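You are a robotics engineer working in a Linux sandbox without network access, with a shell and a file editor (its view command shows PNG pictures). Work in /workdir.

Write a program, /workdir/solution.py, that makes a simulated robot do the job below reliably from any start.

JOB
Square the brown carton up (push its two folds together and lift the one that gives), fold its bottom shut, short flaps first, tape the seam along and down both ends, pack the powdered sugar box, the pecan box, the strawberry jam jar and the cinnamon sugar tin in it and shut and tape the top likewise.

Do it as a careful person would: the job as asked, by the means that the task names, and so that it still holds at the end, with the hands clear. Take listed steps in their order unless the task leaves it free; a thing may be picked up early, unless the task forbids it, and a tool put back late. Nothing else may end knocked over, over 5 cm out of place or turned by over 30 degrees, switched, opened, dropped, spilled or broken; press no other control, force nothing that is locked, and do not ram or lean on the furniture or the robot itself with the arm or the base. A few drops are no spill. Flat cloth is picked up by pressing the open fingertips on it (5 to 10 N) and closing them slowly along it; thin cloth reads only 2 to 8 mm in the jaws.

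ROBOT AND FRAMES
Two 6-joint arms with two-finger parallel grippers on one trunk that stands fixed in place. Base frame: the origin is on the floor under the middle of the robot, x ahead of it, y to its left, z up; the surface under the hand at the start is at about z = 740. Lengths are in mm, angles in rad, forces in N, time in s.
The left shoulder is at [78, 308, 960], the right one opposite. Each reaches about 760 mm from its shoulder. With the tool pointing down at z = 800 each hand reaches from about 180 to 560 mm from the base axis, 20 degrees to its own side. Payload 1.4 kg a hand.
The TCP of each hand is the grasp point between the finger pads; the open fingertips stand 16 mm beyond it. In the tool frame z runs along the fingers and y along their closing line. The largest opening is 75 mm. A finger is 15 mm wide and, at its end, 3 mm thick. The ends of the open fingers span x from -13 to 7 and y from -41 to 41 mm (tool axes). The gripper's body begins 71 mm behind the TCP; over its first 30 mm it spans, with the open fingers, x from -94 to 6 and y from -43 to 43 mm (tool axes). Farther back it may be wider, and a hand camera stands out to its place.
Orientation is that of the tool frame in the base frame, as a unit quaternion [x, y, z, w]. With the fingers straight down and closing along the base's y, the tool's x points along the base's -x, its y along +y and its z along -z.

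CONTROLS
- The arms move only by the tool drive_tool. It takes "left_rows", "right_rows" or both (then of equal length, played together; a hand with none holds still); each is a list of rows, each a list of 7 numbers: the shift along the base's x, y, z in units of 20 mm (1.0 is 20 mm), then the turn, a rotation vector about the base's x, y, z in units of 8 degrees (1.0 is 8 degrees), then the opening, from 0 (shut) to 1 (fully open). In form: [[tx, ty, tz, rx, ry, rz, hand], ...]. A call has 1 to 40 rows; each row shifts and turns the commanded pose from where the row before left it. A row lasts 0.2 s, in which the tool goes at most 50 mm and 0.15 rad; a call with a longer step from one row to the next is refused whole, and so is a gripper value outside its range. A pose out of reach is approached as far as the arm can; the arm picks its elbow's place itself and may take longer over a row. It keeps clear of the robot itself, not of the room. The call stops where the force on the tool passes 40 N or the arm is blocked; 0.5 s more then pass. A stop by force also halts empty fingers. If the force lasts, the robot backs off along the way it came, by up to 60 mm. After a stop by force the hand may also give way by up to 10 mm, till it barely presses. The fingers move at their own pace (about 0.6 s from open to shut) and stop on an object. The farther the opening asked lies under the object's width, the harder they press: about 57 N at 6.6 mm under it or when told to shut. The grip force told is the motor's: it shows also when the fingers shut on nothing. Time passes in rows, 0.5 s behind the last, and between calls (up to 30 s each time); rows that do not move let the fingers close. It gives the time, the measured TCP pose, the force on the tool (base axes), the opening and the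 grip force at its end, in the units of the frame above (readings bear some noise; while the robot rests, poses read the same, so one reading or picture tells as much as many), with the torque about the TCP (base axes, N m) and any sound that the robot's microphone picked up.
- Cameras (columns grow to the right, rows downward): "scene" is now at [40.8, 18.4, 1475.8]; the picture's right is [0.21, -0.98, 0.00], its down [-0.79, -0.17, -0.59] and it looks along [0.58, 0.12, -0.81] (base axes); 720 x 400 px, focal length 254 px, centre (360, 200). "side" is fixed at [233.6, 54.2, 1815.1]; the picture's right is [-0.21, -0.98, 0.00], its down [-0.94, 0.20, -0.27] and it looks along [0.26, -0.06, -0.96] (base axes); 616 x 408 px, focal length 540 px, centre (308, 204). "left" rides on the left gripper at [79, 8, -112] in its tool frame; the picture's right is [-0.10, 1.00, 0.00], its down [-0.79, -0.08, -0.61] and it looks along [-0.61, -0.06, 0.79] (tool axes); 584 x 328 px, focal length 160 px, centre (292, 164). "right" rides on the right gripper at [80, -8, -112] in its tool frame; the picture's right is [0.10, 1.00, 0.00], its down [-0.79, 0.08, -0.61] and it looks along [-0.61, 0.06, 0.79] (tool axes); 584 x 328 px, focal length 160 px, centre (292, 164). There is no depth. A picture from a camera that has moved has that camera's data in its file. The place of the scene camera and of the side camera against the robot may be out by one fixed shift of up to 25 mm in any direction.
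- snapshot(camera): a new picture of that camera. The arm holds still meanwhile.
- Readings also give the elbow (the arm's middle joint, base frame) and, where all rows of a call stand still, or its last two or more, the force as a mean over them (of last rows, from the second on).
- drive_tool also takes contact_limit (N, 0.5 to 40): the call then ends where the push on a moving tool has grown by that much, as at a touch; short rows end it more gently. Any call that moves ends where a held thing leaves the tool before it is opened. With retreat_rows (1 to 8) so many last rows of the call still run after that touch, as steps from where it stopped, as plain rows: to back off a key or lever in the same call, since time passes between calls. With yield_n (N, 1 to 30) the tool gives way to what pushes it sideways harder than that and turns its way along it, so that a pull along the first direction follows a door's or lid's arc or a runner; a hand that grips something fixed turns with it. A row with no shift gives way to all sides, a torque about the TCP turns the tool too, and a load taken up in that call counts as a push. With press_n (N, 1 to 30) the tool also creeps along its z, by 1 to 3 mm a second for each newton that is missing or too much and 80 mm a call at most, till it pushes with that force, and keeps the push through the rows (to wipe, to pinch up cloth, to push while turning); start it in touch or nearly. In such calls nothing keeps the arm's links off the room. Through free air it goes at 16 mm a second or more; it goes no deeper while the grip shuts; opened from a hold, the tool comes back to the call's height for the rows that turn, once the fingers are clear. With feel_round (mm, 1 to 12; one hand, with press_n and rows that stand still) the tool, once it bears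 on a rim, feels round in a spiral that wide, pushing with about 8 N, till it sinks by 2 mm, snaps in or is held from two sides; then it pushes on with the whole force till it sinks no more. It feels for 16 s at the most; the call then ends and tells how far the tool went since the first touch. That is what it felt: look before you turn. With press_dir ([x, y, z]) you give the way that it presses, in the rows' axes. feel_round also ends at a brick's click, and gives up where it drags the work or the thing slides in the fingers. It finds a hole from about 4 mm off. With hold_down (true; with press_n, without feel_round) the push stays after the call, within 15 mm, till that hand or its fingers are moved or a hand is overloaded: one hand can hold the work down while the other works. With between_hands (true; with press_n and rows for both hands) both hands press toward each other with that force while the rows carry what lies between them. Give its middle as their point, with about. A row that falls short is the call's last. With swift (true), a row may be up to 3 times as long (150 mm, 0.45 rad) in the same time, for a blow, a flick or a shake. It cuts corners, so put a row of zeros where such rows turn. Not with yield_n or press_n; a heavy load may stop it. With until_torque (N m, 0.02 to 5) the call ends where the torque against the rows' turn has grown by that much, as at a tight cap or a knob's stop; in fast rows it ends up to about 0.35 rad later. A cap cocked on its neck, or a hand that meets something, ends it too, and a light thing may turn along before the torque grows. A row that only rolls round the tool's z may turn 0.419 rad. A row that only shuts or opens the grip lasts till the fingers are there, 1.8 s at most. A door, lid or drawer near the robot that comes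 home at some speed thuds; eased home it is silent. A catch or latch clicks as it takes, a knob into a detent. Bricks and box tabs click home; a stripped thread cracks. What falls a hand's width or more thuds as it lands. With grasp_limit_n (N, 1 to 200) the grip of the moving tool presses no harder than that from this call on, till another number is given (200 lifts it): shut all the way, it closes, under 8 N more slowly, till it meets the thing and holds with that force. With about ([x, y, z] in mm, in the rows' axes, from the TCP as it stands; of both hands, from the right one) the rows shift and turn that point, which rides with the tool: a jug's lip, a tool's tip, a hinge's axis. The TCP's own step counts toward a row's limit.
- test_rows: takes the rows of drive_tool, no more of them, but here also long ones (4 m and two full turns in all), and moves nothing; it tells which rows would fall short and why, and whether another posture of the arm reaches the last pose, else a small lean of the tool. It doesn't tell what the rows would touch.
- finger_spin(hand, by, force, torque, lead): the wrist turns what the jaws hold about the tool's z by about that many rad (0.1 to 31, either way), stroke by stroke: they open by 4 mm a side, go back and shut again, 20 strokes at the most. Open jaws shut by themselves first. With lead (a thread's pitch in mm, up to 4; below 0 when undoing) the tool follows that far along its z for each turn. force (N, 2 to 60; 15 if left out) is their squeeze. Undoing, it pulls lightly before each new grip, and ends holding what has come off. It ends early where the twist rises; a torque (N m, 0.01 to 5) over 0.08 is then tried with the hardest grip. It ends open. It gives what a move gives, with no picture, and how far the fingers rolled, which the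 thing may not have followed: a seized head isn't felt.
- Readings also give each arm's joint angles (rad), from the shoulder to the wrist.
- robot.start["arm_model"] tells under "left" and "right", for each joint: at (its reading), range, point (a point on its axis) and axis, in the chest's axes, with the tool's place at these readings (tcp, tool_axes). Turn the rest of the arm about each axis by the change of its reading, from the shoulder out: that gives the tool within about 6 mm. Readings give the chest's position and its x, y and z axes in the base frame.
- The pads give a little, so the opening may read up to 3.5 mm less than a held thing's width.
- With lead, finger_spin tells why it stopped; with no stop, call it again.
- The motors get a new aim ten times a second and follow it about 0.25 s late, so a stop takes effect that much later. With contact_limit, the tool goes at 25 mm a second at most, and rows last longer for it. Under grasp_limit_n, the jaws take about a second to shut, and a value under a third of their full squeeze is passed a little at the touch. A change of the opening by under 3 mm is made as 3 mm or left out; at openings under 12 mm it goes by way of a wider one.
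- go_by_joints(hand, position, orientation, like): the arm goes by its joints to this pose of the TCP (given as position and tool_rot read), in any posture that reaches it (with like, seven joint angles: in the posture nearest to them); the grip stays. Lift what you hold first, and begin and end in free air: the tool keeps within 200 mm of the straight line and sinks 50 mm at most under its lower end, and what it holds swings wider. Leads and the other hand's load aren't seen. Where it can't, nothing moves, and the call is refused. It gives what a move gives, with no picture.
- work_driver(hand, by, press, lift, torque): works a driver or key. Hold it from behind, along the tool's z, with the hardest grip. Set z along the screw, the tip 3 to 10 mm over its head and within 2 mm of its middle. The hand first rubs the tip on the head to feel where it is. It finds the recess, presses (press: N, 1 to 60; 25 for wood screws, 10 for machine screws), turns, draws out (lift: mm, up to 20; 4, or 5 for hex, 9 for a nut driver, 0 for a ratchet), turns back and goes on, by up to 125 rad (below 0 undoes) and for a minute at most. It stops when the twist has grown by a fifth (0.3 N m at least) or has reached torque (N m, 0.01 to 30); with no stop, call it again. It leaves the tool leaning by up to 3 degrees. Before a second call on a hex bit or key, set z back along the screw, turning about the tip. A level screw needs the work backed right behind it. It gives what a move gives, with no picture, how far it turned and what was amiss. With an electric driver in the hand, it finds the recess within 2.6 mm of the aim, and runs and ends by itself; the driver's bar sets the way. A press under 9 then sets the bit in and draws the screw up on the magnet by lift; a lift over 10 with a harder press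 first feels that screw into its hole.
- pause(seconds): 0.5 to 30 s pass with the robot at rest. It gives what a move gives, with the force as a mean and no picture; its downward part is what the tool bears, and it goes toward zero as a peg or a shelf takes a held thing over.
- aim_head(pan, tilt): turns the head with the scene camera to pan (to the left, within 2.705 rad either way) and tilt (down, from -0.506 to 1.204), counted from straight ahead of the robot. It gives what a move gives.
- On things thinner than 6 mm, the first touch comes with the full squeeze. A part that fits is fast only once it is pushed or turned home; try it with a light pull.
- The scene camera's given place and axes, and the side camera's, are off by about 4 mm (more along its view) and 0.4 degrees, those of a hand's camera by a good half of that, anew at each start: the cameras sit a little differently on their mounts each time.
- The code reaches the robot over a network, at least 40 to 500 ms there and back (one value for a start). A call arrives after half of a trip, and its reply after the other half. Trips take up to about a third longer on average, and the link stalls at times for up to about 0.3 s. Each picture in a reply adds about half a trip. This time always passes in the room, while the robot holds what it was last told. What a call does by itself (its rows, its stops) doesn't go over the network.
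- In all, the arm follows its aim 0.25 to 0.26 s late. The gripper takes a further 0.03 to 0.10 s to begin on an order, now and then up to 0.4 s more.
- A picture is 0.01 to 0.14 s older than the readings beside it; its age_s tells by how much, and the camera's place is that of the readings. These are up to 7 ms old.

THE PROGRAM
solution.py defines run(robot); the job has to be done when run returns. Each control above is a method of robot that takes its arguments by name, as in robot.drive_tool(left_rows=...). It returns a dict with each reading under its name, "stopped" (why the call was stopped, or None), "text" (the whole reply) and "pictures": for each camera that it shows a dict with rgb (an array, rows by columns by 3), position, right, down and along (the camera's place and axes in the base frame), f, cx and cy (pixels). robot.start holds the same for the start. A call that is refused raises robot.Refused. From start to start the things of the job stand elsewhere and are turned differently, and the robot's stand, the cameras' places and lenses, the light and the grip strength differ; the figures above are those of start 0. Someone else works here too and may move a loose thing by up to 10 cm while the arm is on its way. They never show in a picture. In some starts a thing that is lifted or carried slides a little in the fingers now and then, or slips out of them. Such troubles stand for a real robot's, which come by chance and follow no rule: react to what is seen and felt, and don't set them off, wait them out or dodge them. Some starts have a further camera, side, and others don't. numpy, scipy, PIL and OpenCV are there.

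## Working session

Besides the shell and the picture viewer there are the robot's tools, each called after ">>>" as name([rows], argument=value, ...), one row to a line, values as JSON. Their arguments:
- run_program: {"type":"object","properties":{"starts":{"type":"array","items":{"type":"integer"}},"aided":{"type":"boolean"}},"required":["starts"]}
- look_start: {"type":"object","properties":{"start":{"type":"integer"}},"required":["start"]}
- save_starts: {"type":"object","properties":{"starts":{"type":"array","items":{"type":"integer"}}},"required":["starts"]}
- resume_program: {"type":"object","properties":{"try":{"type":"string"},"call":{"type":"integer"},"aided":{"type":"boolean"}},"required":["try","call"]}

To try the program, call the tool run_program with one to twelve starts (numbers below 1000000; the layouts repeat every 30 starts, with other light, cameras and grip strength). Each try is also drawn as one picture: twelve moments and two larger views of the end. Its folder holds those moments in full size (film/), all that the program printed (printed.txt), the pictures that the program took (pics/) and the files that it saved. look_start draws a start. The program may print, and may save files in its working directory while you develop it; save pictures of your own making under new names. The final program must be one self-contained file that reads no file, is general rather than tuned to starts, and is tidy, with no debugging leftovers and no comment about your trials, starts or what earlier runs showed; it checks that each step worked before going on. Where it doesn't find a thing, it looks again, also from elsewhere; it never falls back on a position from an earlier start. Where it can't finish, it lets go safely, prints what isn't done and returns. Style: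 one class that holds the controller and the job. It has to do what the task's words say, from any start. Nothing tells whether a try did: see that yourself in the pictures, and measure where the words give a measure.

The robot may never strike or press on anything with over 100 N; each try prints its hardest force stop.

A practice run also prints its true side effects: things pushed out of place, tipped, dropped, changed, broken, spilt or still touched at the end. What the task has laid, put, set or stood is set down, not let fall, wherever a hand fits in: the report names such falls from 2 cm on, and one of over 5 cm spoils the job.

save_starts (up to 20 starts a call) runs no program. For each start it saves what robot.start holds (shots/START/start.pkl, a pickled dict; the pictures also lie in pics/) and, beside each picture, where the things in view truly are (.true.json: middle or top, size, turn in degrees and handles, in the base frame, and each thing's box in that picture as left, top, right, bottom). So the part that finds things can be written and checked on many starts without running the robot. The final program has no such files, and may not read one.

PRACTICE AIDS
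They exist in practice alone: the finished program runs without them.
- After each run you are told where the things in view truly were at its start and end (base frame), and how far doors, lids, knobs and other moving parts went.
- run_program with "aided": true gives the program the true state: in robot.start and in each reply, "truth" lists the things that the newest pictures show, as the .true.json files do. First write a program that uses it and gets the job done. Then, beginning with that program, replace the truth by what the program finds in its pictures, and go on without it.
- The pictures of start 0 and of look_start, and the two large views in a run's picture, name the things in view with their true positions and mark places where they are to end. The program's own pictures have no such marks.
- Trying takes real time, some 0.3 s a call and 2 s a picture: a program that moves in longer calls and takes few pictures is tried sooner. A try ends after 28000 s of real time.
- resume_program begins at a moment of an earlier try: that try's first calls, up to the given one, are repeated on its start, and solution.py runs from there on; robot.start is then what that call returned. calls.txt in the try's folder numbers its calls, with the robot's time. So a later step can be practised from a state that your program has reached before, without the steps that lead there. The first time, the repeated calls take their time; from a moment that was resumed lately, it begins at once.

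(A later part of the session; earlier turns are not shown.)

>>> run_program(starts=[60,31,35,36,68,74,75,49,50,52], aided=true)

```text
start 60: the program ran to its end; ended at 1743 s after 853 calls; force stops 0; side effects: none; picture: runs/097_start60/film.png
truly, at the start (base frame, mm): brown carton middle [454.0, -240.0, 742.0], turned -102.0 degrees; powdered sugar box middle [575.0, 171.0, 762.0], turned -152.0 degrees; brown carton inside top [405.0, -230.0, 813.0], turned -102.0 degrees; pecan box middle [491.0, 125.0, 760.0], turned -152.0 degrees; strawberry jam jar middle [622.0, 85.0, 766.0], turned -152.0 degrees; cinnamon sugar tin middle [538.0, 39.0, 764.0], turned -152.0 degrees; brown carton front bottom flap middle [364.0, -221.0, 742.0], turned to 0.0 degrees (shut 90.0, open 0.0); brown carton left bottom flap middle [374.0, -193.0, 748.0], turned to 0.0 degrees (shut 90.0, open 0.0); brown carton back bottom flap middle [335.0, -358.0, 751.0], turned to 0.0 degrees (shut 90.0, open 0.0); brown carton left wall middle [460.0, -211.0, 748.0], turned to 2.0 degrees (shut 90.0, open 0.0); brown carton back wall middle [424.0, -377.0, 751.0], turned to 178.0 degrees (shut 90.0, open 0.0); yellow napkin middle [486.0, 499.0, 764.0], its own corners [[453.0, 529.0, 741.0], [474.0, 381.0, 745.0], [515.0, 525.0, 799.0], [494.0, 623.0, 729.0]], 22% lying open; brown carton left top flap middle [545.0, -229.0, 748.0], turned to 0.0 degrees (shut 90.0, open 0.0); brown carton front top flap middle [543.0, -260.0, 742.0], turned to 0.0 degrees (shut 90.0, open 0.0); brown carton back top flap middle [514.0, -396.0, 751.0], turned to 0.0 degrees (shut 90.0, open 0.0); red tape gun middle [509.0, -581.0, 769.0], turned 13.0 degrees
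truly, at the end (base frame, mm): brown carton middle [501.0, -181.0, 797.0], turned -62.0 degrees; powdered sugar box middle [427.0, -274.0, 765.0], turned -154.0 degrees; brown carton inside top [438.0, -214.0, 748.0], turned -62.0 degrees; pecan box middle [387.0, -201.0, 763.0], turned -152.0 degrees; strawberry jam jar middle [476.0, -243.0, 769.0], turned -155.0 degrees; cinnamon sugar tin middle [433.0, -171.0, 767.0], turned 19.0 degrees; brown carton right top flap middle [469.0, -276.0, 849.0], turned to 89.7 degrees (shut 90.0, open 0.0); brown carton back top flap middle [409.0, -236.0, 853.0], turned to 89.8 degrees (shut 90.0, open 0.0); brown carton back wall middle [377.0, -253.0, 797.0], turned to 92.4 degrees (shut 90.0, open 0.0); brown carton right wall middle [487.0, -307.0, 797.0], turned to 87.6 degrees (shut 90.0, open 0.0); yellow napkin middle [486.0, 499.0, 764.0], its own corners [[453.0, 529.0, 741.0], [474.0, 381.0, 745.0], [515.0, 525.0, 799.0], [494.0, 623.0, 729.0]], 22% lying open; brown carton front top flap middle [470.0, -198.0, 853.0], turned to 90.0 degrees (shut 90.0, open 0.0); red tape gun middle [496.0, -577.0, 769.0], turned 25.0 degrees; brown carton left top flap middle [409.0, -158.0, 849.0], turned to 89.7 degrees (shut 90.0, open 0.0); brown carton back bottom flap middle [409.0, -236.0, 742.0], turned to 90.0 degrees (shut 90.0, open 0.0); brown carton left wall middle [391.0, -127.0, 797.0], turned to 87.6 degrees (shut 90.0, open 0.0)
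truly, parts that move: brown carton front bottom flap turns from 90 (shut) to 0 (open) degrees: 0 at the start, -0.1 to 90.3 on the way, 89.9 at the end; brown carton left bottom flap turns from 90 (shut) to 0 (open) degrees: 0 at the start, 0 to 155.3 on the way, 89.7 at the end; brown carton back bottom flap turns from 90 (shut) to 0 (open) degrees: 0 at the start, -3.8 to 90.4 on the way, 90 at the end; brown carton left wall turns from 90 (shut) to 0 (open) degrees: 2 at the start, 2 to 135 on the way, 87.6 at the end; brown carton back wall turns from 90 (shut) to 0 (open) degrees: 178 at the start, 45 to 178 on the way, 92.4 at the end; brown carton left top flap turns from 90 (shut) to 0 (open) degrees: 0 at the start, -0.4 to 121.1 on the way, 89.7 at the end; brown carton front top flap turns from 90 (shut) to 0 (open) degrees: 0 at the start, -1.3 to 90.4 on the way, 90 at the end; brown carton back top flap turns from 90 (shut) to 0 (open) degrees: 0 at the start, -7.3 to 90.4 on the way, 89.8 at the end
The carton is packed, and taped at both ends.
fith@0 meha@6 sqca@19 stca@59 fosh@88 fosh@104 folo@117 tabo@185 tabo@227 tabo@333 tuca@355 path@378 path@397 path@426 path@452 path@484 path@504 path@533 path@554 fosh@585 fosh@602 folo@615 tato@688 tato@735 tato@826 puta@830 end@853 real 1032s cpu 76 | c 439,-217,57 yaw -62 th 92

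start 31: the program ran to its end; ended at 390 s after 156 calls; force stops 0; side effects: none; picture: runs/097_start31/film.png
truly, at the start (base frame, mm): powdered sugar box middle [651.0, 267.0, 762.0], turned 153.0 degrees; brown carton inside top [460.0, -92.0, 813.0], turned -116.0 degrees; pecan box middle [566.0, 311.0, 760.0], turned 153.0 degrees; strawberry jam jar middle [607.0, 180.0, 766.0], turned 153.0 degrees; cinnamon sugar tin middle [521.0, 223.0, 764.0], turned 153.0 degrees; brown carton back bottom flap middle [360.0, -199.0, 751.0], turned to 0.0 degrees (shut 90.0, open 0.0); brown carton right bottom flap middle [350.0, -228.0, 744.0], turned to -0.0 degrees (shut 90.0, open 0.0); brown carton front bottom flap middle [422.0, -74.0, 742.0], turned to 0.0 degrees (shut 90.0, open 0.0); brown carton left bottom flap middle [439.0, -49.0, 748.0], turned to 0.0 degrees (shut 90.0, open 0.0); yellow napkin middle [486.0, 599.0, 764.0], its own corners [[453.0, 629.0, 741.0], [474.0, 481.0, 745.0], [515.0, 625.0, 799.0], [494.0, 723.0, 729.0]], 22% lying open; brown carton back wall middle [442.0, -240.0, 751.0], turned to 178.0 degrees (shut 90.0, open 0.0); brown carton left wall middle [517.0, -87.0, 748.0], turned to 2.0 degrees (shut 90.0, open 0.0); brown carton back top flap middle [524.0, -280.0, 751.0], turned to 0.0 degrees (shut 90.0, open 0.0); brown carton front top flap middle [586.0, -155.0, 742.0], turned to 0.0 degrees (shut 90.0, open 0.0); brown carton left top flap middle [596.0, -126.0, 748.0], turned to 0.0 degrees (shut 90.0, open 0.0)
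truly, at the end (base frame, mm): brown carton middle [331.0, -264.0, 866.0], turned -36.0 degrees; powdered sugar box middle [651.0, 267.0, 762.0], turned 153.0 degrees; brown carton inside top [373.0, -206.0, 916.0], turned -36.0 degrees; pecan box middle [566.0, 311.0, 760.0], turned 153.0 degrees; strawberry jam jar middle [607.0, 180.0, 766.0], turned 153.0 degrees; cinnamon sugar tin middle [521.0, 223.0, 764.0], turned 153.0 degrees; brown carton front bottom flap middle [331.0, -264.0, 958.0], turned to 0.5 degrees (shut 90.0, open 0.0); brown carton right bottom flap middle [476.0, -290.0, 954.0], turned to 0.0 degrees (shut 90.0, open 0.0); brown carton right wall middle [476.0, -290.0, 866.0], turned to 62.9 degrees (shut 90.0, open 0.0); brown carton left bottom flap middle [312.0, -170.0, 954.0], turned to 0.0 degrees (shut 90.0, open 0.0); brown carton front top flap middle [331.0, -263.0, 775.0], turned to 1.3 degrees (shut 90.0, open 0.0); brown carton back bottom flap middle [457.0, -197.0, 958.0], turned to 1.4 degrees (shut 90.0, open 0.0); brown carton left wall middle [312.0, -170.0, 866.0], turned to 62.9 degrees (shut 90.0, open 0.0); brown carton right top flap middle [476.0, -290.0, 779.0], turned to -0.0 degrees (shut 90.0, open 0.0); brown carton back wall middle [457.0, -197.0, 866.0], turned to 117.1 degrees (shut 90.0, open 0.0); red tape gun middle [488.0, -588.0, 769.0], turned 22.0 degrees
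truly, parts that move: brown carton back bottom flap turns from 90 (shut) to 0 (open) degrees: 0 at the start, 0 to 3.7 on the way, 1.4 at the end; brown carton right bottom flap turns from 90 (shut) to 0 (open) degrees: -0 at the start, -0 to -0 on the way, 0 at the end; brown carton front bottom flap turns from 90 (shut) to 0 (open) degrees: 0 at the start, 0 to 0.5 on the way, 0.5 at the end; brown carton left bottom flap turns from 90 (shut) to 0 (open) degrees: 0 at the start, 0 to 0 on the way, 0 at the end; brown carton back wall turns from 90 (shut) to 0 (open) degrees: 178 at the start, 45 to 178 on the way, 117.1 at the end; brown carton left wall turns from 90 (shut) to 0 (open) degrees: 2 at the start, 2 to 135 on the way, 62.9 at the end; brown carton back top flap turns from 90 (shut) to 0 (open) degrees: 0 at the start, -0.2 to 0.1 on the way, 0.1 at the end; brown carton front top flap turns from 90 (shut) to 0 (open) degrees: 0 at the start, 0 to 1.3 on the way, 1.3 at the end
Trouble with "stand the carton up": the carton does not show as it should
Trouble with "fold the short bottom flaps": the right hand cannot reach where it has to go
Trouble with "fold the short bottom flaps": the right hand cannot reach where it has to go
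Trouble with "fold the short bottom flaps": the right hand cannot reach where it has to go
Trouble with "fold the short bottom flaps": the right hand cannot reach where it has to go
Trouble with "fold the short bottom flaps": the right hand cannot reach where it has to go
fith@0 meha@6 lata@19 sqca@37 stca@96! fica@117 fosh@118! fica@140 fosh@141! fica@144 fosh@145! fica@148 fosh@149! fica@152 fosh@153! end@156 real 243s cpu 58 | c 394,-230,126 yaw -36 th 64

start 35: the program ran to its end; ended at 1692 s after 911 calls; force stops 0; side effects: none; picture: runs/097_start35/film.png
truly, at the start (base frame, mm): brown carton middle [489.0, -123.0, 742.0], turned -111.0 degrees; powdered sugar box middle [556.0, 156.0, 762.0], turned 120.0 degrees; brown carton inside top [442.0, -106.0, 813.0], turned -111.0 degrees; pecan box middle [508.0, 239.0, 760.0], turned 120.0 degrees; strawberry jam jar middle [471.0, 106.0, 766.0], turned 120.0 degrees; cinnamon sugar tin middle [423.0, 189.0, 764.0], turned 120.0 degrees; brown carton front bottom flap middle [403.0, -91.0, 742.0], turned to 0.0 degrees (shut 90.0, open 0.0); brown carton back bottom flap middle [354.0, -222.0, 751.0], turned to 0.0 degrees (shut 90.0, open 0.0); brown carton left bottom flap middle [418.0, -64.0, 748.0], turned to 0.0 degrees (shut 90.0, open 0.0); yellow napkin middle [486.0, 549.0, 764.0], its own corners [[453.0, 579.0, 741.0], [474.0, 431.0, 745.0], [515.0, 575.0, 799.0], [494.0, 673.0, 729.0]], 22% lying open; brown carton back wall middle [440.0, -254.0, 751.0], turned to 178.0 degrees (shut 90.0, open 0.0); brown carton left wall middle [499.0, -95.0, 748.0], turned to 2.0 degrees (shut 90.0, open 0.0); brown carton left top flap middle [581.0, -126.0, 748.0], turned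 to 0.0 degrees (shut 90.0, open 0.0); brown carton front top flap middle [575.0, -155.0, 742.0], turned to 0.0 degrees (shut 90.0, open 0.0); brown carton back top flap middle [525.0, -286.0, 751.0], turned to 0.0 degrees (shut 90.0, open 0.0); toppings tray middle [490.0, 173.0, 746.0], turned 120.0 degrees
truly, at the end (base frame, mm): brown carton middle [501.0, -182.0, 797.0], turned -62.0 degrees; powdered sugar box middle [429.0, -277.0, 765.0], turned 28.0 degrees; pecan box middle [390.0, -196.0, 763.0], turned 28.0 degrees; strawberry jam jar middle [476.0, -247.0, 769.0], turned -164.0 degrees; cinnamon sugar tin middle [436.0, -172.0, 767.0], turned 17.0 degrees; brown carton back top flap middle [409.0, -239.0, 853.0], turned to 89.8 degrees (shut 90.0, open 0.0); brown carton right top flap middle [470.0, -278.0, 849.0], turned to 89.7 degrees (shut 90.0, open 0.0); brown carton back wall middle [378.0, -256.0, 797.0], turned to 92.8 degrees (shut 90.0, open 0.0); brown carton right wall middle [488.0, -309.0, 797.0], turned to 87.2 degrees (shut 90.0, open 0.0); yellow napkin middle [486.0, 549.0, 764.0], its own corners [[453.0, 579.0, 741.0], [474.0, 431.0, 745.0], [515.0, 575.0, 799.0], [494.0, 673.0, 729.0]], 22% lying open; red tape gun middle [474.0, -572.0, 769.0], turned 20.0 degrees; brown carton front top flap middle [470.0, -199.0, 853.0], turned to 90.0 degrees (shut 90.0, open 0.0); brown carton left top flap middle [409.0, -160.0, 849.0], turned to 89.7 degrees (shut 90.0, open 0.0); brown carton back bottom flap middle [409.0, -239.0, 742.0], turned to 90.0 degrees (shut 90.0, open 0.0); brown carton left wall middle [391.0, -130.0, 797.0], turned to 87.2 degrees (shut 90.0, open 0.0); brown carton front bottom flap middle [470.0, -199.0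, 742.0], turned to 90.0 degrees (shut 90.0, open 0.0)
truly, parts that move: brown carton front bottom flap turns from 90 (shut) to 0 (open) degrees: 0 at the start, -1.5 to 90.2 on the way, 90 at the end; brown carton back bottom flap turns from 90 (shut) to 0 (open) degrees: 0 at the start, -1.5 to 90.4 on the way, 90 at the end; brown carton left bottom flap turns from 90 (shut) to 0 (open) degrees: 0 at the start, -0.1 to 156.1 on the way, 89.7 at the end; brown carton back wall turns from 90 (shut) to 0 (open) degrees: 178 at the start, 45 to 178 on the way, 92.8 at the end; brown carton left wall turns from 90 (shut) to 0 (open) degrees: 2 at the start, 2 to 135 on the way, 87.2 at the end; brown carton left top flap turns from 90 (shut) to 0 (open) degrees: 0 at the start, 0 to 145.3 on the way, 89.7 at the end; brown carton front top flap turns from 90 (shut) to 0 (open) degrees: 0 at the start, -0.5 to 90.4 on the way, 90 at the end; brown carton back top flap turns from 90 (shut) to 0 (open) degrees: 0 at the start, -2.4 to 90.3 on the way, 89.8 at the end
Trouble with "pack the things": the powdered sugar box has been moved
The carton is packed, and taped at both ends.
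fith@0 meha@6 sqca@19 stca@89 fosh@112 fosh@128 folo@144 tabo@212 tabo@253 tabo@382 tuca@404 path@426 path@451! fica@459 path@460 path@484 path@510 path@535 path@559 path@587 path@606 fosh@630 fosh@644 folo@660 tato@747 tato@792 tato@883 puta@887 end@911 real 1106s cpu 145 | c 440,-219,57 yaw -62 th 93

start 36: the program ran to its end; ended at 2095 s after 920 calls; force stops 0; side effects: none; picture: runs/097_start36/film.png
truly, at the start (base frame, mm): brown carton middle [514.0, -141.0, 742.0], turned -69.0 degrees; powdered sugar box middle [521.0, 94.0, 762.0], turned -18.0 degrees; brown carton inside top [468.0, -159.0, 813.0], turned -69.0 degrees; pecan box middle [613.0, 64.0, 760.0], turned -18.0 degrees; strawberry jam jar middle [552.0, 187.0, 766.0], turned -18.0 degrees; cinnamon sugar tin middle [643.0, 158.0, 764.0], turned -18.0 degrees; brown carton left bottom flap middle [421.0, -145.0, 748.0], turned to 0.0 degrees (shut 90.0, open 0.0); brown carton front bottom flap middle [429.0, -174.0, 742.0], turned to 0.0 degrees (shut 90.0, open 0.0); brown carton left wall middle [503.0, -113.0, 748.0], turned to 2.0 degrees (shut 90.0, open 0.0); brown carton back bottom flap middle [480.0, -305.0, 751.0], turned to 0.0 degrees (shut 90.0, open 0.0); yellow napkin middle [536.0, 599.0, 764.0], its own corners [[503.0, 629.0, 741.0], [524.0, 481.0, 745.0], [565.0, 625.0, 799.0], [544.0, 723.0, 729.0]], 22% lying open; brown carton back wall middle [565.0, -271.0, 751.0], turned to 178.0 degrees (shut 90.0, open 0.0); brown carton left top flap middle [584.0, -81.0, 748.0], turned to 0.0 degrees (shut 90.0, open 0.0); brown carton front top flap middle [599.0, -108.0, 742.0], turned to 0.0 degrees (shut 90.0, open 0.0); brown carton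 back top flap middle [650.0, -238.0, 751.0], turned to 0.0 degrees (shut 90.0, open 0.0); red tape gun middle [546.0, -526.0, 769.0], turned 17.0 degrees
truly, at the end (base frame, mm): brown carton middle [495.0, -185.0, 797.0], turned -60.0 degrees; powdered sugar box middle [425.0, -273.0, 765.0], turned -150.0 degrees; brown carton inside top [433.0, -221.0, 748.0], turned -60.0 degrees; pecan box middle [376.0, -205.0, 763.0], turned -146.0 degrees; strawberry jam jar middle [461.0, -231.0, 768.0], turned -14.0 degrees; cinnamon sugar tin middle [444.0, -164.0, 767.0], turned 160.0 degrees; brown carton back top flap middle [404.0, -243.0, 853.0], turned to 89.7 degrees (shut 90.0, open 0.0); brown carton right top flap middle [467.0, -281.0, 849.0], turned to 89.7 degrees (shut 90.0, open 0.0); brown carton back wall middle [374.0, -261.0, 798.0], turned to 92.0 degrees (shut 90.0, open 0.0); brown carton right wall middle [486.0, -311.0, 797.0], turned to 88.0 degrees (shut 90.0, open 0.0); brown carton front top flap middle [464.0, -203.0, 853.0], turned to 90.0 degrees (shut 90.0, open 0.0); brown carton left top flap middle [402.0, -165.0, 849.0], turned to 89.7 degrees (shut 90.0, open 0.0); brown carton back bottom flap middle [404.0, -243.0, 742.0], turned to 89.9 degrees (shut 90.0, open 0.0); red tape gun middle [559.0, -527.0, 769.0], turned 16.0 degrees; yellow napkin middle [536.0, 599.0, 764.0], its own corners [[503.0, 629.0, 741.0], [524.0, 481.0, 745.0], [565.0, 625.0, 799.0], [544.0, 723.0, 729.0]], 22% lying open; brown carton left wall middle [382.0, -135.0, 797.0], turned to 88.0 degrees (shut 90.0, open 0.0)
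truly, parts that move: brown carton left bottom flap turns from 90 (shut) to 0 (open) degrees: 0 at the start, 0 to 155.6 on the way, 89.7 at the end; brown carton front bottom flap turns from 90 (shut) to 0 (open) degrees: 0 at the start, 0 to 90.3 on the way, 89.9 at the end; brown carton left wall turns from 90 (shut) to 0 (open) degrees: 2 at the start, 2 to 135 on the way, 88 at the end; brown carton back bottom flap turns from 90 (shut) to 0 (open) degrees: 0 at the start, -5 to 90.4 on the way, 89.9 at the end; brown carton back wall turns from 90 (shut) to 0 (open) degrees: 178 at the start, 45 to 178 on the way, 92 at the end; brown carton left top flap turns from 90 (shut) to 0 (open) degrees: 0 at the start, 0 to 143.7 on the way, 89.7 at the end; brown carton front top flap turns from 90 (shut) to 0 (open) degrees: 0 at the start, -0.8 to 90.3 on the way, 90 at the end; brown carton back top flap turns from 90 (shut) to 0 (open) degrees: 0 at the start, -3.7 to 90.4 on the way, 89.7 at the end
The carton is packed, and taped at both ends.
fith@0 meha@6 lata@19 sqca@41 stca@93 fosh@125 fosh@140 folo@154 tabo@248 tabo@290 tabo@403 tuca@407 path@430 path@472 path@500 path@524 path@552 path@578 path@606 path@629 fosh@660 fosh@673 folo@686 tato@757 tato@800 tato@893 puta@897 end@920 real 1204s cpu 101 | c 434,-223,57 yaw -60 th 92

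start 68: the program ran to its end; ended at 1439 s after 724 calls; force stops 0; side effects: gc jam was dropped, not set down; strawberry jam jar was let fall 9 cm into its place; picture: runs/097_start68/film.png
truly, at the start (base frame, mm): brown carton middle [556.0, -266.0, 742.0], turned -108.0 degrees; powdered sugar box middle [485.0, 123.0, 762.0], turned -108.0 degrees; brown carton inside top [509.0, -250.0, 813.0], turned -108.0 degrees; pecan box middle [455.0, 32.0, 760.0], turned -108.0 degrees; strawberry jam jar middle [578.0, 93.0, 766.0], turned -108.0 degrees; cinnamon sugar tin middle [548.0, 2.0, 764.0], turned -108.0 degrees; yellow napkin middle [486.0, 499.0, 764.0], its own corners [[453.0, 529.0, 741.0], [474.0, 381.0, 745.0], [515.0, 525.0, 799.0], [494.0, 623.0, 729.0]], 22% lying open; brown carton left bottom flap middle [482.0, -210.0, 748.0], turned to 0.0 degrees (shut 90.0, open 0.0); brown carton front bottom flap middle [469.0, -237.0, 742.0], turned to 0.0 degrees (shut 90.0, open 0.0); brown carton back bottom flap middle [426.0, -370.0, 751.0], turned to 0.0 degrees (shut 90.0, open 0.0); brown carton right bottom flap middle [420.0, -400.0, 744.0], turned to -0.0 degrees (shut 90.0, open 0.0); brown carton left wall middle [565.0, -237.0, 748.0], turned to 2.0 degrees (shut 90.0, open 0.0); brown carton back wall middle [513.0, -399.0, 751.0], turned to 178.0 degrees (shut 90.0, open 0.0); brown carton left top flap middle [649.0, -264.0, 748.0], turned to 0.0 degrees (shut 90.0, open 0.0); brown carton front top flap middle [643.0, -294.0, 742.0], turned to 0.0 degrees (shut 90.0, open 0.0); toppings tray middle [515.0, 63.0, 746.0], turned -108.0 degrees
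truly, at the end (base frame, mm): brown carton middle [369.0, -265.0, 799.0], turned 119.0 degrees; powdered sugar box middle [443.0, -173.0, 765.0], turned 29.0 degrees; brown carton inside top [432.0, -230.0, 748.0], turned 119.0 degrees; pecan box middle [478.0, -245.0, 763.0], turned -149.0 degrees; strawberry jam jar middle [464.0, 80.0, 769.0], turned 58.0 degrees; cinnamon sugar tin middle [431.0, -268.0, 768.0], turned 144.0 degrees; brown carton front top flap middle [370.0, -264.0, 890.0], turned to 0.5 degrees (shut 90.0, open 0.0); brown carton left top flap middle [481.0, -317.0, 885.0], turned to -0.0 degrees (shut 90.0, open 0.0); brown carton left wall middle [480.0, -317.0, 798.0], turned to 87.8 degrees (shut 90.0, open 0.0); yellow napkin middle [486.0, 499.0, 764.0], its own corners [[453.0, 529.0, 741.0], [474.0, 381.0, 745.0], [515.0, 525.0, 799.0], [494.0, 623.0, 729.0]], 22% lying open; brown carton back top flap middle [493.0, -191.0, 889.0], turned to 0.5 degrees (shut 90.0, open 0.0); brown carton left bottom flap middle [461.0, -287.0, 746.0], turned to 89.6 degrees (shut 90.0, open 0.0); brown carton front bottom flap middle [400.0, -248.0, 743.0], turned to 89.8 degrees (shut 90.0, open 0.0); brown carton right top flap middle [382.0, -138.0, 885.0], turned to -1.4 degrees (shut 90.0, open 0.0); brown carton back wall middle [493.0, -191.0, 797.0], turned to 92.2 degrees (shut 90.0, open 0.0); brown carton right wall middle [382.0, -139.0, 798.0], turned to 87.8 degrees (shut 90.0, open 0.0)
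truly, parts that move: brown carton left bottom flap turns from 90 (shut) to 0 (open) degrees: 0 at the start, 0 to 158.7 on the way, 89.6 at the end; brown carton front bottom flap turns from 90 (shut) to 0 (open) degrees: 0 at the start, -0.8 to 90.2 on the way, 89.8 at the end; brown carton back bottom flap turns from 90 (shut) to 0 (open) degrees: 0 at the start, -3.2 to 90.4 on the way, 89.5 at the end; brown carton right bottom flap turns from 90 (shut) to 0 (open) degrees: -0 at the start, -1.4 to 157.5 on the way, 89.6 at the end; brown carton left wall turns from 90 (shut) to 0 (open) degrees: 2 at the start, 2 to 135 on the way, 87.8 at the end; brown carton back wall turns from 90 (shut) to 0 (open) degrees: 178 at the start, 45 to 178 on the way, 92.2 at the end; brown carton left top flap turns from 90 (shut) to 0 (open) degrees: 0 at the start, 0 to 0 on the way, -0 at the end; brown carton front top flap turns from 90 (shut) to 0 (open) degrees: 0 at the start, -1.1 to 6.6 on the way, 0.5 at the end
Trouble with "pack the things": the powdered sugar box has been moved
Trouble with "pack the things": the left hand has lost what it held
Trouble with "pack the things": the fingers have missed the cinnamon sugar tin
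Trouble with "pack the things": a thing to be packed does not show
Trouble with "pack the things": a thing to be packed does not show
Trouble with "pack the things": a thing to be packed does not show
fith@0 meha@6 lata@19 sqca@38 sqca@84 sqca@109 stca@148 fosh@180 fosh@197 folo@212 tabo@295 tabo@337 tabo@451 tuca@473 path@495 path@521! fica@534 path@535 path@564 path@586 path@619! fica@639 path@640 path@660! fica@679 path@680 path@703! fica@710 path@711! fica@717 path@718! end@724 real 809s cpu 71 | c 431,-228,58 yaw -61 th 92

start 74: the program ran to its end; ended at 1802 s after 912 calls; force stops 0; side effects: none; picture: runs/097_start74/film.png
truly, at the start (base frame, mm): brown carton middle [405.0, -114.0, 742.0], turned -118.0 degrees; powdered sugar box middle [308.0, 255.0, 762.0], turned -95.0 degrees; brown carton inside top [361.0, -90.0, 813.0], turned -118.0 degrees; pecan box middle [299.0, 160.0, 760.0], turned -95.0 degrees; strawberry jam jar middle [405.0, 246.0, 766.0], turned -95.0 degrees; cinnamon sugar tin middle [396.0, 151.0, 764.0], turned -95.0 degrees; toppings tray middle [351.0, 203.0, 746.0], turned -95.0 degrees; brown carton front bottom flap middle [324.0, -71.0, 742.0], turned to 0.0 degrees (shut 90.0, open 0.0); brown carton left bottom flap middle [341.0, -46.0, 748.0], turned to 0.0 degrees (shut 90.0, open 0.0); brown carton back bottom flap middle [258.0, -195.0, 751.0], turned to 0.0 degrees (shut 90.0, open 0.0); brown carton left wall middle [419.0, -87.0, 748.0], turned to 2.0 degrees (shut 90.0, open 0.0); brown carton back wall middle [339.0, -237.0, 751.0], turned to 178.0 degrees (shut 90.0, open 0.0); brown carton left top flap middle [496.0, -128.0, 748.0], turned to 0.0 degrees (shut 90.0, open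 0.0); brown carton front top flap middle [485.0, -156.0, 742.0], turned to 0.0 degrees (shut 90.0, open 0.0); brown carton back top flap middle [420.0, -280.0, 751.0], turned to 0.0 degrees (shut 90.0, open 0.0); carton leaflet middle [733.0, -132.0, 873.0], turned -93.0 degrees
truly, at the end (base frame, mm): brown carton middle [499.0, -181.0, 798.0], turned -62.0 degrees; powdered sugar box middle [416.0, -250.0, 764.0], turned 30.0 degrees; brown carton inside top [436.0, -215.0, 748.0], turned -62.0 degrees; pecan box middle [384.0, -177.0, 763.0], turned -150.0 degrees; strawberry jam jar middle [452.0, -203.0, 766.0], turned -104.0 degrees; cinnamon sugar tin middle [424.0, -141.0, 767.0], turned 165.0 degrees; brown carton back top flap middle [407.0, -237.0, 853.0], turned to 90.0 degrees (shut 90.0, open 0.0); brown carton right top flap middle [467.0, -276.0, 849.0], turned to 89.7 degrees (shut 90.0, open 0.0); brown carton back wall middle [375.0, -254.0, 797.0], turned to 92.4 degrees (shut 90.0, open 0.0); red tape gun middle [438.0, -518.0, 769.0], turned -9.0 degrees; brown carton right wall middle [485.0, -307.0, 797.0], turned to 87.6 degrees (shut 90.0, open 0.0); yellow napkin middle [436.0, 599.0, 764.0], its own corners [[403.0, 629.0, 741.0], [424.0, 481.0, 745.0], [465.0, 625.0, 799.0], [444.0, 723.0, 729.0]], 22% lying open; brown carton front top flap middle [468.0, -198.0, 853.0], turned to 90.0 degrees (shut 90.0, open 0.0); brown carton left top flap middle [407.0, -158.0, 849.0], turned to 89.7 degrees (shut 90.0, open 0.0); brown carton back bottom flap middle [407.0, -237.0, 742.0], turned to 89.9 degrees (shut 90.0, open 0.0); toppings tray middle [351.0, 203.0, 746.0], turned -95.0 degrees
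truly, parts that move: brown carton front bottom flap turns from 90 (shut) to 0 (open) degrees: 0 at the start, -1.6 to 90.3 on the way, 89.9 at the end; brown carton left bottom flap turns from 90 (shut) to 0 (open) degrees: 0 at the start, -0.1 to 156 on the way, 89.7 at the end; brown carton back bottom flap turns from 90 (shut) to 0 (open) degrees: 0 at the start, -3.6 to 90.4 on the way, 89.9 at the end; brown carton left wall turns from 90 (shut) to 0 (open) degrees: 2 at the start, 2 to 135 on the way, 87.6 at the end; brown carton back wall turns from 90 (shut) to 0 (open) degrees: 178 at the start, 45 to 178 on the way, 92.4 at the end; brown carton left top flap turns from 90 (shut) to 0 (open) degrees: 0 at the start, 0 to 147.6 on the way, 89.7 at the end; brown carton front top flap turns from 90 (shut) to 0 (open) degrees: 0 at the start, -1.4 to 90.4 on the way, 90 at the end; brown carton back top flap turns from 90 (shut) to 0 (open) degrees: 0 at the start, -6.4 to 90.4 on the way, 90 at the end
Trouble with "fold the long top flaps": the carton does not show as it should
The carton is packed, and taped at both ends.
fith@0 meha@6 lata@19 sqca@37 stca@91 fosh@123 fosh@138 folo@152 tabo@238 tabo@282 tabo@392 tuca@396 path@418 path@435 path@463 path@483 path@512 path@534 path@558 path@580 fosh@605 fosh@620 folo@636! fica@679 folo@680 tato@765 tato@803 tato@888 puta@892 end@912 real 1164s cpu 147 | c 437,-217,57 yaw -62 th 92

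start 75: the program ran to its end; ended at 625 s after 322 calls; force stops 0; side effects: none; picture: runs/097_start75/film.png
truly, at the start (base frame, mm): brown carton middle [491.0, -155.0, 742.0], turned -90.0 degrees; powdered sugar box middle [597.0, 20.0, 762.0], turned 85.0 degrees; brown carton inside top [442.0, -154.0, 813.0], turned -90.0 degrees; pecan box middle [605.0, 115.0, 760.0], turned 85.0 degrees; strawberry jam jar middle [499.0, 27.0, 766.0], turned 85.0 degrees; cinnamon sugar tin middle [507.0, 123.0, 764.0], turned 85.0 degrees; brown carton back bottom flap middle [399.0, -294.0, 751.0], turned to 0.0 degrees (shut 90.0, open 0.0); brown carton front bottom flap middle [400.0, -154.0, 742.0], turned to 0.0 degrees (shut 90.0, open 0.0); brown carton left bottom flap middle [404.0, -124.0, 748.0], turned to 0.0 degrees (shut 90.0, open 0.0); brown carton back wall middle [490.0, -294.0, 751.0], turned to 178.0 degrees (shut 90.0, open 0.0); brown carton left wall middle [492.0, -124.0, 748.0], turned to 2.0 degrees (shut 90.0, open 0.0); yellow napkin middle [536.0, 599.0, 764.0], its own corners [[503.0, 629.0, 741.0], [524.0, 481.0, 745.0], [565.0, 625.0, 799.0], [544.0, 723.0, 729.0]], 22% lying open; brown carton back top flap middle [582.0, -295.0, 751.0], turned to 0.0 degrees (shut 90.0, open 0.0); brown carton front top flap middle [583.0, -155.0, 742.0], turned to 0.0 degrees (shut 90.0, open 0.0); brown carton left top flap middle [579.0, -125.0, 748.0], turned to 0.0 degrees (shut 90.0, open 0.0); red tape gun middle [556.0, -492.0, 769.0], turned 9.0 degrees
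truly, at the end (base frame, mm): brown carton middle [383.0, -332.0, 866.0], turned -46.0 degrees; powdered sugar box middle [597.0, 20.0, 762.0], turned 85.0 degrees; brown carton inside top [435.0, -283.0, 916.0], turned -46.0 degrees; pecan box middle [605.0, 115.0, 760.0], turned 85.0 degrees; strawberry jam jar middle [499.0, 27.0, 766.0], turned 85.0 degrees; cinnamon sugar tin middle [507.0, 123.0, 764.0], turned 85.0 degrees; brown carton front bottom flap middle [403.0, -313.0, 944.0], turned to 51.8 degrees (shut 90.0, open 0.0); brown carton right bottom flap middle [482.0, -331.0, 920.0], turned to 87.8 degrees (shut 90.0, open 0.0); brown carton left bottom flap middle [390.0, -236.0, 920.0], turned to 87.7 degrees (shut 90.0, open 0.0); brown carton right wall middle [506.0, -358.0, 866.0], turned to 88.8 degrees (shut 90.0, open 0.0); brown carton back bottom flap middle [468.0, -255.0, 944.0], turned to 53.1 degrees (shut 90.0, open 0.0); brown carton front top flap middle [383.0, -332.0, 775.0], turned to 0.8 degrees (shut 90.0, open 0.0); brown carton left wall middle [366.0, -210.0, 866.0], turned to 88.8 degrees (shut 90.0, open 0.0); brown carton right top flap middle [506.0, -358.0, 779.0], turned to -0.0 degrees (shut 90.0, open 0.0); brown carton back wall middle [489.0, -235.0, 866.0], turned to 91.2 degrees (shut 90.0, open 0.0); brown carton left top flap middle [366.0, -210.0, 779.0], turned to 0.0 degrees (shut 90.0, open 0.0)
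truly, parts that move: brown carton back bottom flap turns from 90 (shut) to 0 (open) degrees: 0 at the start, -4.6 to 90.4 on the way, 53.1 at the end; brown carton front bottom flap turns from 90 (shut) to 0 (open) degrees: 0 at the start, -1.1 to 90.3 on the way, 51.8 at the end; brown carton left bottom flap turns from 90 (shut) to 0 (open) degrees: 0 at the start, 0 to 156.9 on the way, 87.7 at the end; brown carton back wall turns from 90 (shut) to 0 (open) degrees: 178 at the start, 45 to 178 on the way, 91.2 at the end; brown carton left wall turns from 90 (shut) to 0 (open) degrees: 2 at the start, 2 to 135 on the way, 88.8 at the end; brown carton back top flap turns from 90 (shut) to 0 (open) degrees: 0 at the start, -2.7 to 10.7 on the way, 1.1 at the end; brown carton front top flap turns from 90 (shut) to 0 (open) degrees: 0 at the start, -1.3 to 5.8 on the way, 0.8 at the end; brown carton left top flap turns from 90 (shut) to 0 (open) degrees: 0 at the start, 0 to 0 on the way, 0 at the end
Trouble with "fold the long bottom flaps": stopped in row 8 (left hand): the arm was blocked (hand on something outside); the commanded pose is now the measured one
Trouble with "fold the long bottom flaps": the left fingers have missed the flap
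Trouble with "fold the long bottom flaps": the left fingers have missed the flap
Trouble with "fold the long bottom flaps": the right hand cannot reach where it has to go
Trouble with "fold the long bottom flaps": the right hand cannot reach where it has to go
Not done: fold the long bottom flaps; tape the bottom; turn the carton over; pack the things; fold the long top flaps; tape the top; put the tape gun back
fith@0 meha@6 lata@19 sqca@38 stca@75 fosh@108 fosh@125 folo@140! fica@205 folo@206! fica@222 folo@223! fica@291 folo@292! fica@295 folo@296! fica@299 puta@300 end@322 real 359s cpu 40 | c 436,-284,126 yaw -47 th 89 bB=53 fB=52 lB=88 rB=88

start 49: the program ran to its end; ended at 765 s after 356 calls; force stops 0; side effects: none; picture: runs/097_start49/film.png
truly, at the start (base frame, mm): powdered sugar box middle [467.0, 254.0, 762.0], turned -145.0 degrees; brown carton inside top [451.0, -132.0, 813.0], turned -116.0 degrees; pecan box middle [388.0, 199.0, 760.0], turned -145.0 degrees; strawberry jam jar middle [523.0, 173.0, 766.0], turned -145.0 degrees; cinnamon sugar tin middle [444.0, 119.0, 764.0], turned -145.0 degrees; brown carton back bottom flap middle [351.0, -238.0, 751.0], turned to 0.0 degrees (shut 90.0, open 0.0); brown carton right bottom flap middle [342.0, -267.0, 744.0], turned to -0.0 degrees (shut 90.0, open 0.0); brown carton front bottom flap middle [414.0, -113.0, 742.0], turned to 0.0 degrees (shut 90.0, open 0.0); brown carton left bottom flap middle [430.0, -88.0, 748.0], turned to 0.0 degrees (shut 90.0, open 0.0); brown carton back wall middle [433.0, -279.0, 751.0], turned to 178.0 degrees (shut 90.0, open 0.0); yellow napkin middle [486.0, 549.0, 764.0], its own corners [[453.0, 579.0, 741.0], [474.0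, 431.0, 745.0], [515.0, 575.0, 799.0], [494.0, 673.0, 729.0]], 22% lying open; brown carton left wall middle [509.0, -127.0, 748.0], turned to 2.0 degrees (shut 90.0, open 0.0); brown carton back top flap middle [515.0, -320.0, 751.0], turned to 0.0 degrees (shut 90.0, open 0.0); brown carton front top flap middle [577.0, -194.0, 742.0], turned to 0.0 degrees (shut 90.0, open 0.0); brown carton left top flap middle [587.0, -166.0, 748.0], turned to 0.0 degrees (shut 90.0, open 0.0); toppings tray middle [455.0, 187.0, 746.0], turned -145.0 degrees
truly, at the end (base frame, mm): brown carton middle [376.0, -273.0, 866.0], turned -62.0 degrees; powdered sugar box middle [467.0, 254.0, 762.0], turned -145.0 degrees; brown carton inside top [439.0, -240.0, 916.0], turned -62.0 degrees; pecan box middle [388.0, 199.0, 760.0], turned -145.0 degrees; strawberry jam jar middle [523.0, 173.0, 766.0], turned -145.0 degrees; cinnamon sugar tin middle [444.0, 119.0, 764.0], turned -145.0 degrees; brown carton front bottom flap middle [401.0, -260.0, 944.0], turned to 51.9 degrees (shut 90.0, open 0.0); brown carton right bottom flap middle [470.0, -299.0, 920.0], turned to 87.0 degrees (shut 90.0, open 0.0); brown carton right wall middle [487.0, -330.0, 866.0], turned to 89.8 degrees (shut 90.0, open 0.0); brown carton back bottom flap middle [478.0, -220.0, 944.0], turned to 52.6 degrees (shut 90.0, open 0.0); brown carton front top flap middle [376.0, -273.0, 775.0], turned to 1.1 degrees (shut 90.0, open 0.0); brown carton left bottom flap middle [409.0, -181.0, 920.0], turned to 87.0 degrees (shut 90.0, open 0.0); brown carton right top flap middle [487.0, -330.0, 779.0], turned to -0.0 degrees (shut 90.0, open 0.0); yellow napkin middle [486.0, 549.0, 764.0], its own corners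 [[453.0, 579.0, 741.0], [474.0, 431.0, 745.0], [515.0, 575.0, 799.0], [494.0, 673.0, 729.0]], 22% lying open; brown carton back wall middle [503.0, -207.0, 866.0], turned to 90.2 degrees (shut 90.0, open 0.0); brown carton left wall middle [393.0, -150.0, 866.0], turned to 89.8 degrees (shut 90.0, open 0.0)
truly, parts that move: brown carton back bottom flap turns from 90 (shut) to 0 (open) degrees: 0 at the start, -2 to 90.4 on the way, 52.6 at the end; brown carton right bottom flap turns from 90 (shut) to 0 (open) degrees: -0 at the start, -1.5 to 156.8 on the way, 87 at the end; brown carton front bottom flap turns from 90 (shut) to 0 (open) degrees: 0 at the start, 0 to 90.3 on the way, 51.9 at the end; brown carton left bottom flap turns from 90 (shut) to 0 (open) degrees: 0 at the start, 0 to 156.8 on the way, 87 at the end; brown carton back wall turns from 90 (shut) to 0 (open) degrees: 178 at the start, 45 to 178 on the way, 90.2 at the end; brown carton left wall turns from 90 (shut) to 0 (open) degrees: 2 at the start, 2 to 135 on the way, 89.8 at the end; brown carton back top flap turns from 90 (shut) to 0 (open) degrees: 0 at the start, -3.6 to 8.8 on the way, 1 at the end; brown carton front top flap turns from 90 (shut) to 0 (open) degrees: 0 at the start, -2.5 to 6.8 on the way, 1.1 at the end
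Trouble with "lay the tape gun ready": stopped in row 4 (right hand): the held thing left the tool; the commanded pose is now the measured one
Trouble with "fold the long bottom flaps": stopped in row 8 (left hand): the arm was blocked (hand on something outside); the commanded pose is now the measured one
Trouble with "fold the long bottom flaps": the left fingers have missed the flap
Trouble with "fold the long bottom flaps": the left fingers have missed the flap
Trouble with "fold the long bottom flaps": the left fingers have missed the flap
Trouble with "fold the long bottom flaps": the left fingers have missed the flap
fith@0 meha@6 lata@19! fica@29 fita@30 sqca@32 stca@76 fosh@99 fosh@116 folo@132! fica@193 folo@194! fica@250 folo@251! fica@285 folo@286! fica@321 folo@322! end@356 real 418s cpu 56 | c 440,-240,126 yaw -62 th 90 bB=53 fB=52 lB=87 rB=87

start 50: the program ran to its end; ended at 830 s after 440 calls; force stops 3, the hardest at 40 N; side effects: none; picture: runs/097_start50/film.png
truly, at the start (base frame, mm): brown carton middle [483.0, -237.0, 742.0], turned -68.0 degrees; powdered sugar box middle [450.0, 59.0, 762.0], turned 176.0 degrees; brown carton inside top [437.0, -256.0, 813.0], turned -68.0 degrees; pecan box middle [355.0, 66.0, 760.0], turned 176.0 degrees; strawberry jam jar middle [444.0, -39.0, 766.0], turned 176.0 degrees; cinnamon sugar tin middle [348.0, -32.0, 764.0], turned 176.0 degrees; brown carton left bottom flap middle [391.0, -242.0, 748.0], turned to 0.0 degrees (shut 90.0, open 0.0); brown carton front bottom flap middle [399.0, -272.0, 742.0], turned to 0.0 degrees (shut 90.0, open 0.0); brown carton left wall middle [471.0, -209.0, 748.0], turned to 2.0 degrees (shut 90.0, open 0.0); brown carton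 back bottom flap middle [452.0, -401.0, 751.0], turned to 0.0 degrees (shut 90.0, open 0.0); yellow napkin middle [486.0, 499.0, 764.0], its own corners [[453.0, 529.0, 741.0], [474.0, 381.0, 745.0], [515.0, 525.0, 799.0], [494.0, 623.0, 729.0]], 22% lying open; brown carton back wall middle [536.0, -366.0, 751.0], turned to 178.0 degrees (shut 90.0, open 0.0); brown carton left top flap middle [552.0, -176.0, 748.0], turned to 0.0 degrees (shut 90.0, open 0.0); brown carton front top flap middle [567.0, -202.0, 742.0], turned to 0.0 degrees (shut 90.0, open 0.0); toppings tray middle [399.0, 14.0, 746.0], turned 176.0 degrees; brown carton back top flap middle [621.0, -331.0, 751.0], turned to 0.0 degrees (shut 90.0, open 0.0)
truly, at the end (base frame, mm): brown carton middle [399.0, -324.0, 742.0], turned -109.0 degrees; powdered sugar box middle [450.0, 59.0, 762.0], turned 176.0 degrees; brown carton inside top [352.0, -307.0, 813.0], turned -109.0 degrees; pecan box middle [355.0, 66.0, 760.0], turned 176.0 degrees; strawberry jam jar middle [444.0, -39.0, 766.0], turned 176.0 degrees; cinnamon sugar tin middle [348.0, -32.0, 764.0], turned 176.0 degrees; brown carton back wall middle [353.0, -456.0, 751.0], turned to 178.0 degrees (shut 90.0, open 0.0); brown carton back bottom flap middle [266.0, -426.0, 750.0], turned to 0.2 degrees (shut 90.0, open 0.0); brown carton back top flap middle [439.0, -486.0, 750.0], turned to 0.2 degrees (shut 90.0, open 0.0); yellow napkin middle [486.0, 499.0, 764.0], its own corners [[453.0, 529.0, 741.0], [474.0, 381.0, 745.0], [515.0, 525.0, 799.0], [494.0, 623.0, 729.0]], 22% lying open; brown carton front bottom flap middle [313.0, -294.0, 742.0], turned to 0.2 degrees (shut 90.0, open 0.0); brown carton left wall middle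 [409.0, -295.0, 748.0], turned to 2.0 degrees (shut 90.0, open 0.0); brown carton left bottom flap middle [326.0, -266.0, 748.0], turned to 0.0 degrees (shut 90.0, open 0.0); brown carton front top flap middle [485.0, -354.0, 742.0], turned to 0.2 degrees (shut 90.0, open 0.0); brown carton left top flap middle [491.0, -324.0, 748.0], turned to 0.0 degrees (shut 90.0, open 0.0); red tape gun middle [487.0, -631.0, 769.0], turned 23.0 degrees
truly, parts that move: brown carton left bottom flap turns from 90 (shut) to 0 (open) degrees: 0 at the start, 0 to 0.1 on the way, 0 at the end; brown carton front bottom flap turns from 90 (shut) to 0 (open) degrees: 0 at the start, 0 to 0.3 on the way, 0.2 at the end; brown carton left wall turns from 90 (shut) to 0 (open) degrees: 2 at the start, 2 to 5.8 on the way, 2 at the end; brown carton back bottom flap turns from 90 (shut) to 0 (open) degrees: 0 at the start, 0 to 0.2 on the way, 0.2 at the end; brown carton back wall turns from 90 (shut) to 0 (open) degrees: 178 at the start, 174.2 to 178 on the way, 178 at the end; brown carton left top flap turns from 90 (shut) to 0 (open) degrees: 0 at the start, 0 to 0.1 on the way, 0 at the end; brown carton front top flap turns from 90 (shut) to 0 (open) degrees: 0 at the start, 0 to 0.3 on the way, 0.2 at the end; brown carton back top flap turns from 90 (shut) to 0 (open) degrees: 0 at the start, 0 to 0.2 on the way, 0.2 at the end
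Trouble with "square the carton up": stopped in row 6 (left hand): the force on the tool passed its limit at 40 N 
Trouble with "square the carton up": stopped in row 13 (left hand): the arm was blocked (hand on something outside); the commanded pose is now the measured one
Trouble with "square the carton up": stopped in row 6 (right hand): the force on the tool passed its limit at 40 N 
Trouble with "square the carton up": stopped in row 13 (left hand): the arm was blocked (hand on something outside); the commanded pose is now the measured one
Trouble with "square the carton up": stopped in row 6 (right hand): the force on the tool passed its limit at 40 N 
Not done: square the carton up; stand the carton up; fold the short bottom flaps; fold the long bottom flaps; tape the bottom; turn the carton over; pack the things; fold the short top flaps; fold the long top flaps; tape the top; put the tape gun back
fith@0 meha@6 lata@19 sqca@37! fica@96 sqca@97! fica@135 sqca@136! fica@160 sqca@161! fica@197 sqca@198 sqca@224 sqca@263 sqca@310! fica@414 puta@415 end@440 real 414s cpu 49 | c 376,-390,6 yaw -109 th 2

start 52: the program ran to its end; ended at 1732 s after 936 calls; force stops 0; side effects: none; picture: runs/097_start52/film.png
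truly, at the start (base frame, mm): brown carton middle [470.0, -240.0, 742.0], turned -97.0 degrees; powdered sugar box middle [599.0, 141.0, 762.0], turned -167.0 degrees; brown carton inside top [421.0, -234.0, 813.0], turned -97.0 degrees; pecan box middle [505.0, 119.0, 760.0], turned -167.0 degrees; strawberry jam jar middle [621.0, 45.0, 766.0], turned -167.0 degrees; cinnamon sugar tin middle [528.0, 23.0, 764.0], turned -167.0 degrees; brown carton left bottom flap middle [387.0, -200.0, 748.0], turned to 0.0 degrees (shut 90.0, open 0.0); brown carton front bottom flap middle [380.0, -229.0, 742.0], turned to 0.0 degrees (shut 90.0, open 0.0); yellow napkin middle [486.0, 449.0, 764.0], its own corners [[453.0, 479.0, 741.0], [474.0, 331.0, 745.0], [515.0, 475.0, 799.0], [494.0, 573.0, 729.0]], 22% lying open; brown carton left wall middle [474.0, -210.0, 748.0], turned to 2.0 degrees (shut 90.0, open 0.0); brown carton back bottom flap middle [363.0, -368.0, 751.0], turned to 0.0 degrees (shut 90.0, open 0.0); brown carton back wall middle [454.0, -379.0, 751.0], turned to 178.0 degrees (shut 90.0, open 0.0); brown carton left top flap middle [561.0, -220.0, 748.0], turned to 0.0 degrees (shut 90.0, open 0.0); brown carton front top flap middle [561.0, -251.0, 742.0], turned to 0.0 degrees (shut 90.0, open 0.0); brown carton back top flap middle [545.0, -389.0, 751.0], turned to 0.0 degrees (shut 90.0, open 0.0); toppings tray middle [563.0, 83.0, 746.0], turned -167.0 degrees
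truly, at the end (base frame, mm): brown carton middle [499.0, -184.0, 798.0], turned -61.0 degrees; powdered sugar box middle [431.0, -282.0, 765.0], turned -150.0 degrees; brown carton inside top [436.0, -218.0, 748.0], turned -61.0 degrees; pecan box middle [380.0, -198.0, 763.0], turned 32.0 degrees; strawberry jam jar middle [460.0, -232.0, 768.0], turned -168.0 degrees; cinnamon sugar tin middle [432.0, -176.0, 767.0], turned 9.0 degrees; brown carton right top flap middle [467.0, -280.0, 849.0], turned to 89.7 degrees (shut 90.0, open 0.0); brown carton back top flap middle [407.0, -241.0, 853.0], turned to 89.8 degrees (shut 90.0, open 0.0); brown carton back wall middle [375.0, -258.0, 797.0], turned to 92.4 degrees (shut 90.0, open 0.0); brown carton right wall middle [486.0, -310.0, 797.0], turned to 87.6 degrees (shut 90.0, open 0.0); yellow napkin middle [486.0, 449.0, 764.0], its own corners [[453.0, 479.0, 741.0], [474.0, 331.0, 745.0], [515.0, 475.0, 799.0], [494.0, 573.0, 729.0]], 22% lying open; brown carton front top flap middle [467.0, -201.0, 853.0], turned to 90.0 degrees (shut 90.0, open 0.0); brown carton left top flap middle [406.0, -162.0, 849.0], turned to 89.7 degrees (shut 90.0, open 0.0); brown carton back bottom flap middle [407.0, -241.0, 742.0], turned to 89.9 degrees (shut 90.0, open 0.0); brown carton left wall middle [388.0, -132.0, 797.0], turned to 87.6 degrees (shut 90.0, open 0.0); brown carton front bottom flap middle [467.0, -201.0, 742.0], turned to 89.9 degrees (shut 90.0, open 0.0)
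truly, parts that move: brown carton left bottom flap turns from 90 (shut) to 0 (open) degrees: 0 at the start, 0 to 155.8 on the way, 89.7 at the end; brown carton front bottom flap turns from 90 (shut) to 0 (open) degrees: 0 at the start, 0 to 90 on the way, 89.9 at the end; brown carton left wall turns from 90 (shut) to 0 (open) degrees: 2 at the start, 2 to 135 on the way, 87.6 at the end; brown carton back bottom flap turns from 90 (shut) to 0 (open) degrees: 0 at the start, -5.4 to 90.4 on the way, 89.9 at the end; brown carton back wall turns from 90 (shut) to 0 (open) degrees: 178 at the start, 45 to 178 on the way, 92.4 at the end; brown carton left top flap turns from 90 (shut) to 0 (open) degrees: 0 at the start, -0.2 to 146 on the way, 89.7 at the end; brown carton front top flap turns from 90 (shut) to 0 (open) degrees: 0 at the start, -1 to 90.3 on the way, 90 at the end; brown carton back top flap turns from 90 (shut) to 0 (open) degrees: 0 at the start, -4.4 to 90.4 on the way, 89.8 at the end
Trouble with "pack the things": the strawberry jam jar is not where it was
Trouble with "pack the things": the pecan box is not where it was
The carton is packed, and taped at both ends.
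fith@0 meha@6 lata@19 sqca@37 stca@74 fosh@105 fosh@119 folo@150 tabo@221 tabo@263 tabo@375 tuca@379 path@402! fica@411 path@412 path@433 path@463! fica@477 path@478 path@505 path@533 path@554 path@578 path@599 fosh@625 fosh@639 fosh@654 folo@670 tato@752 tato@795 tato@906 puta@910 end@936 real 1090s cpu 111 | c 437,-221,57 yaw -61 th 92
```

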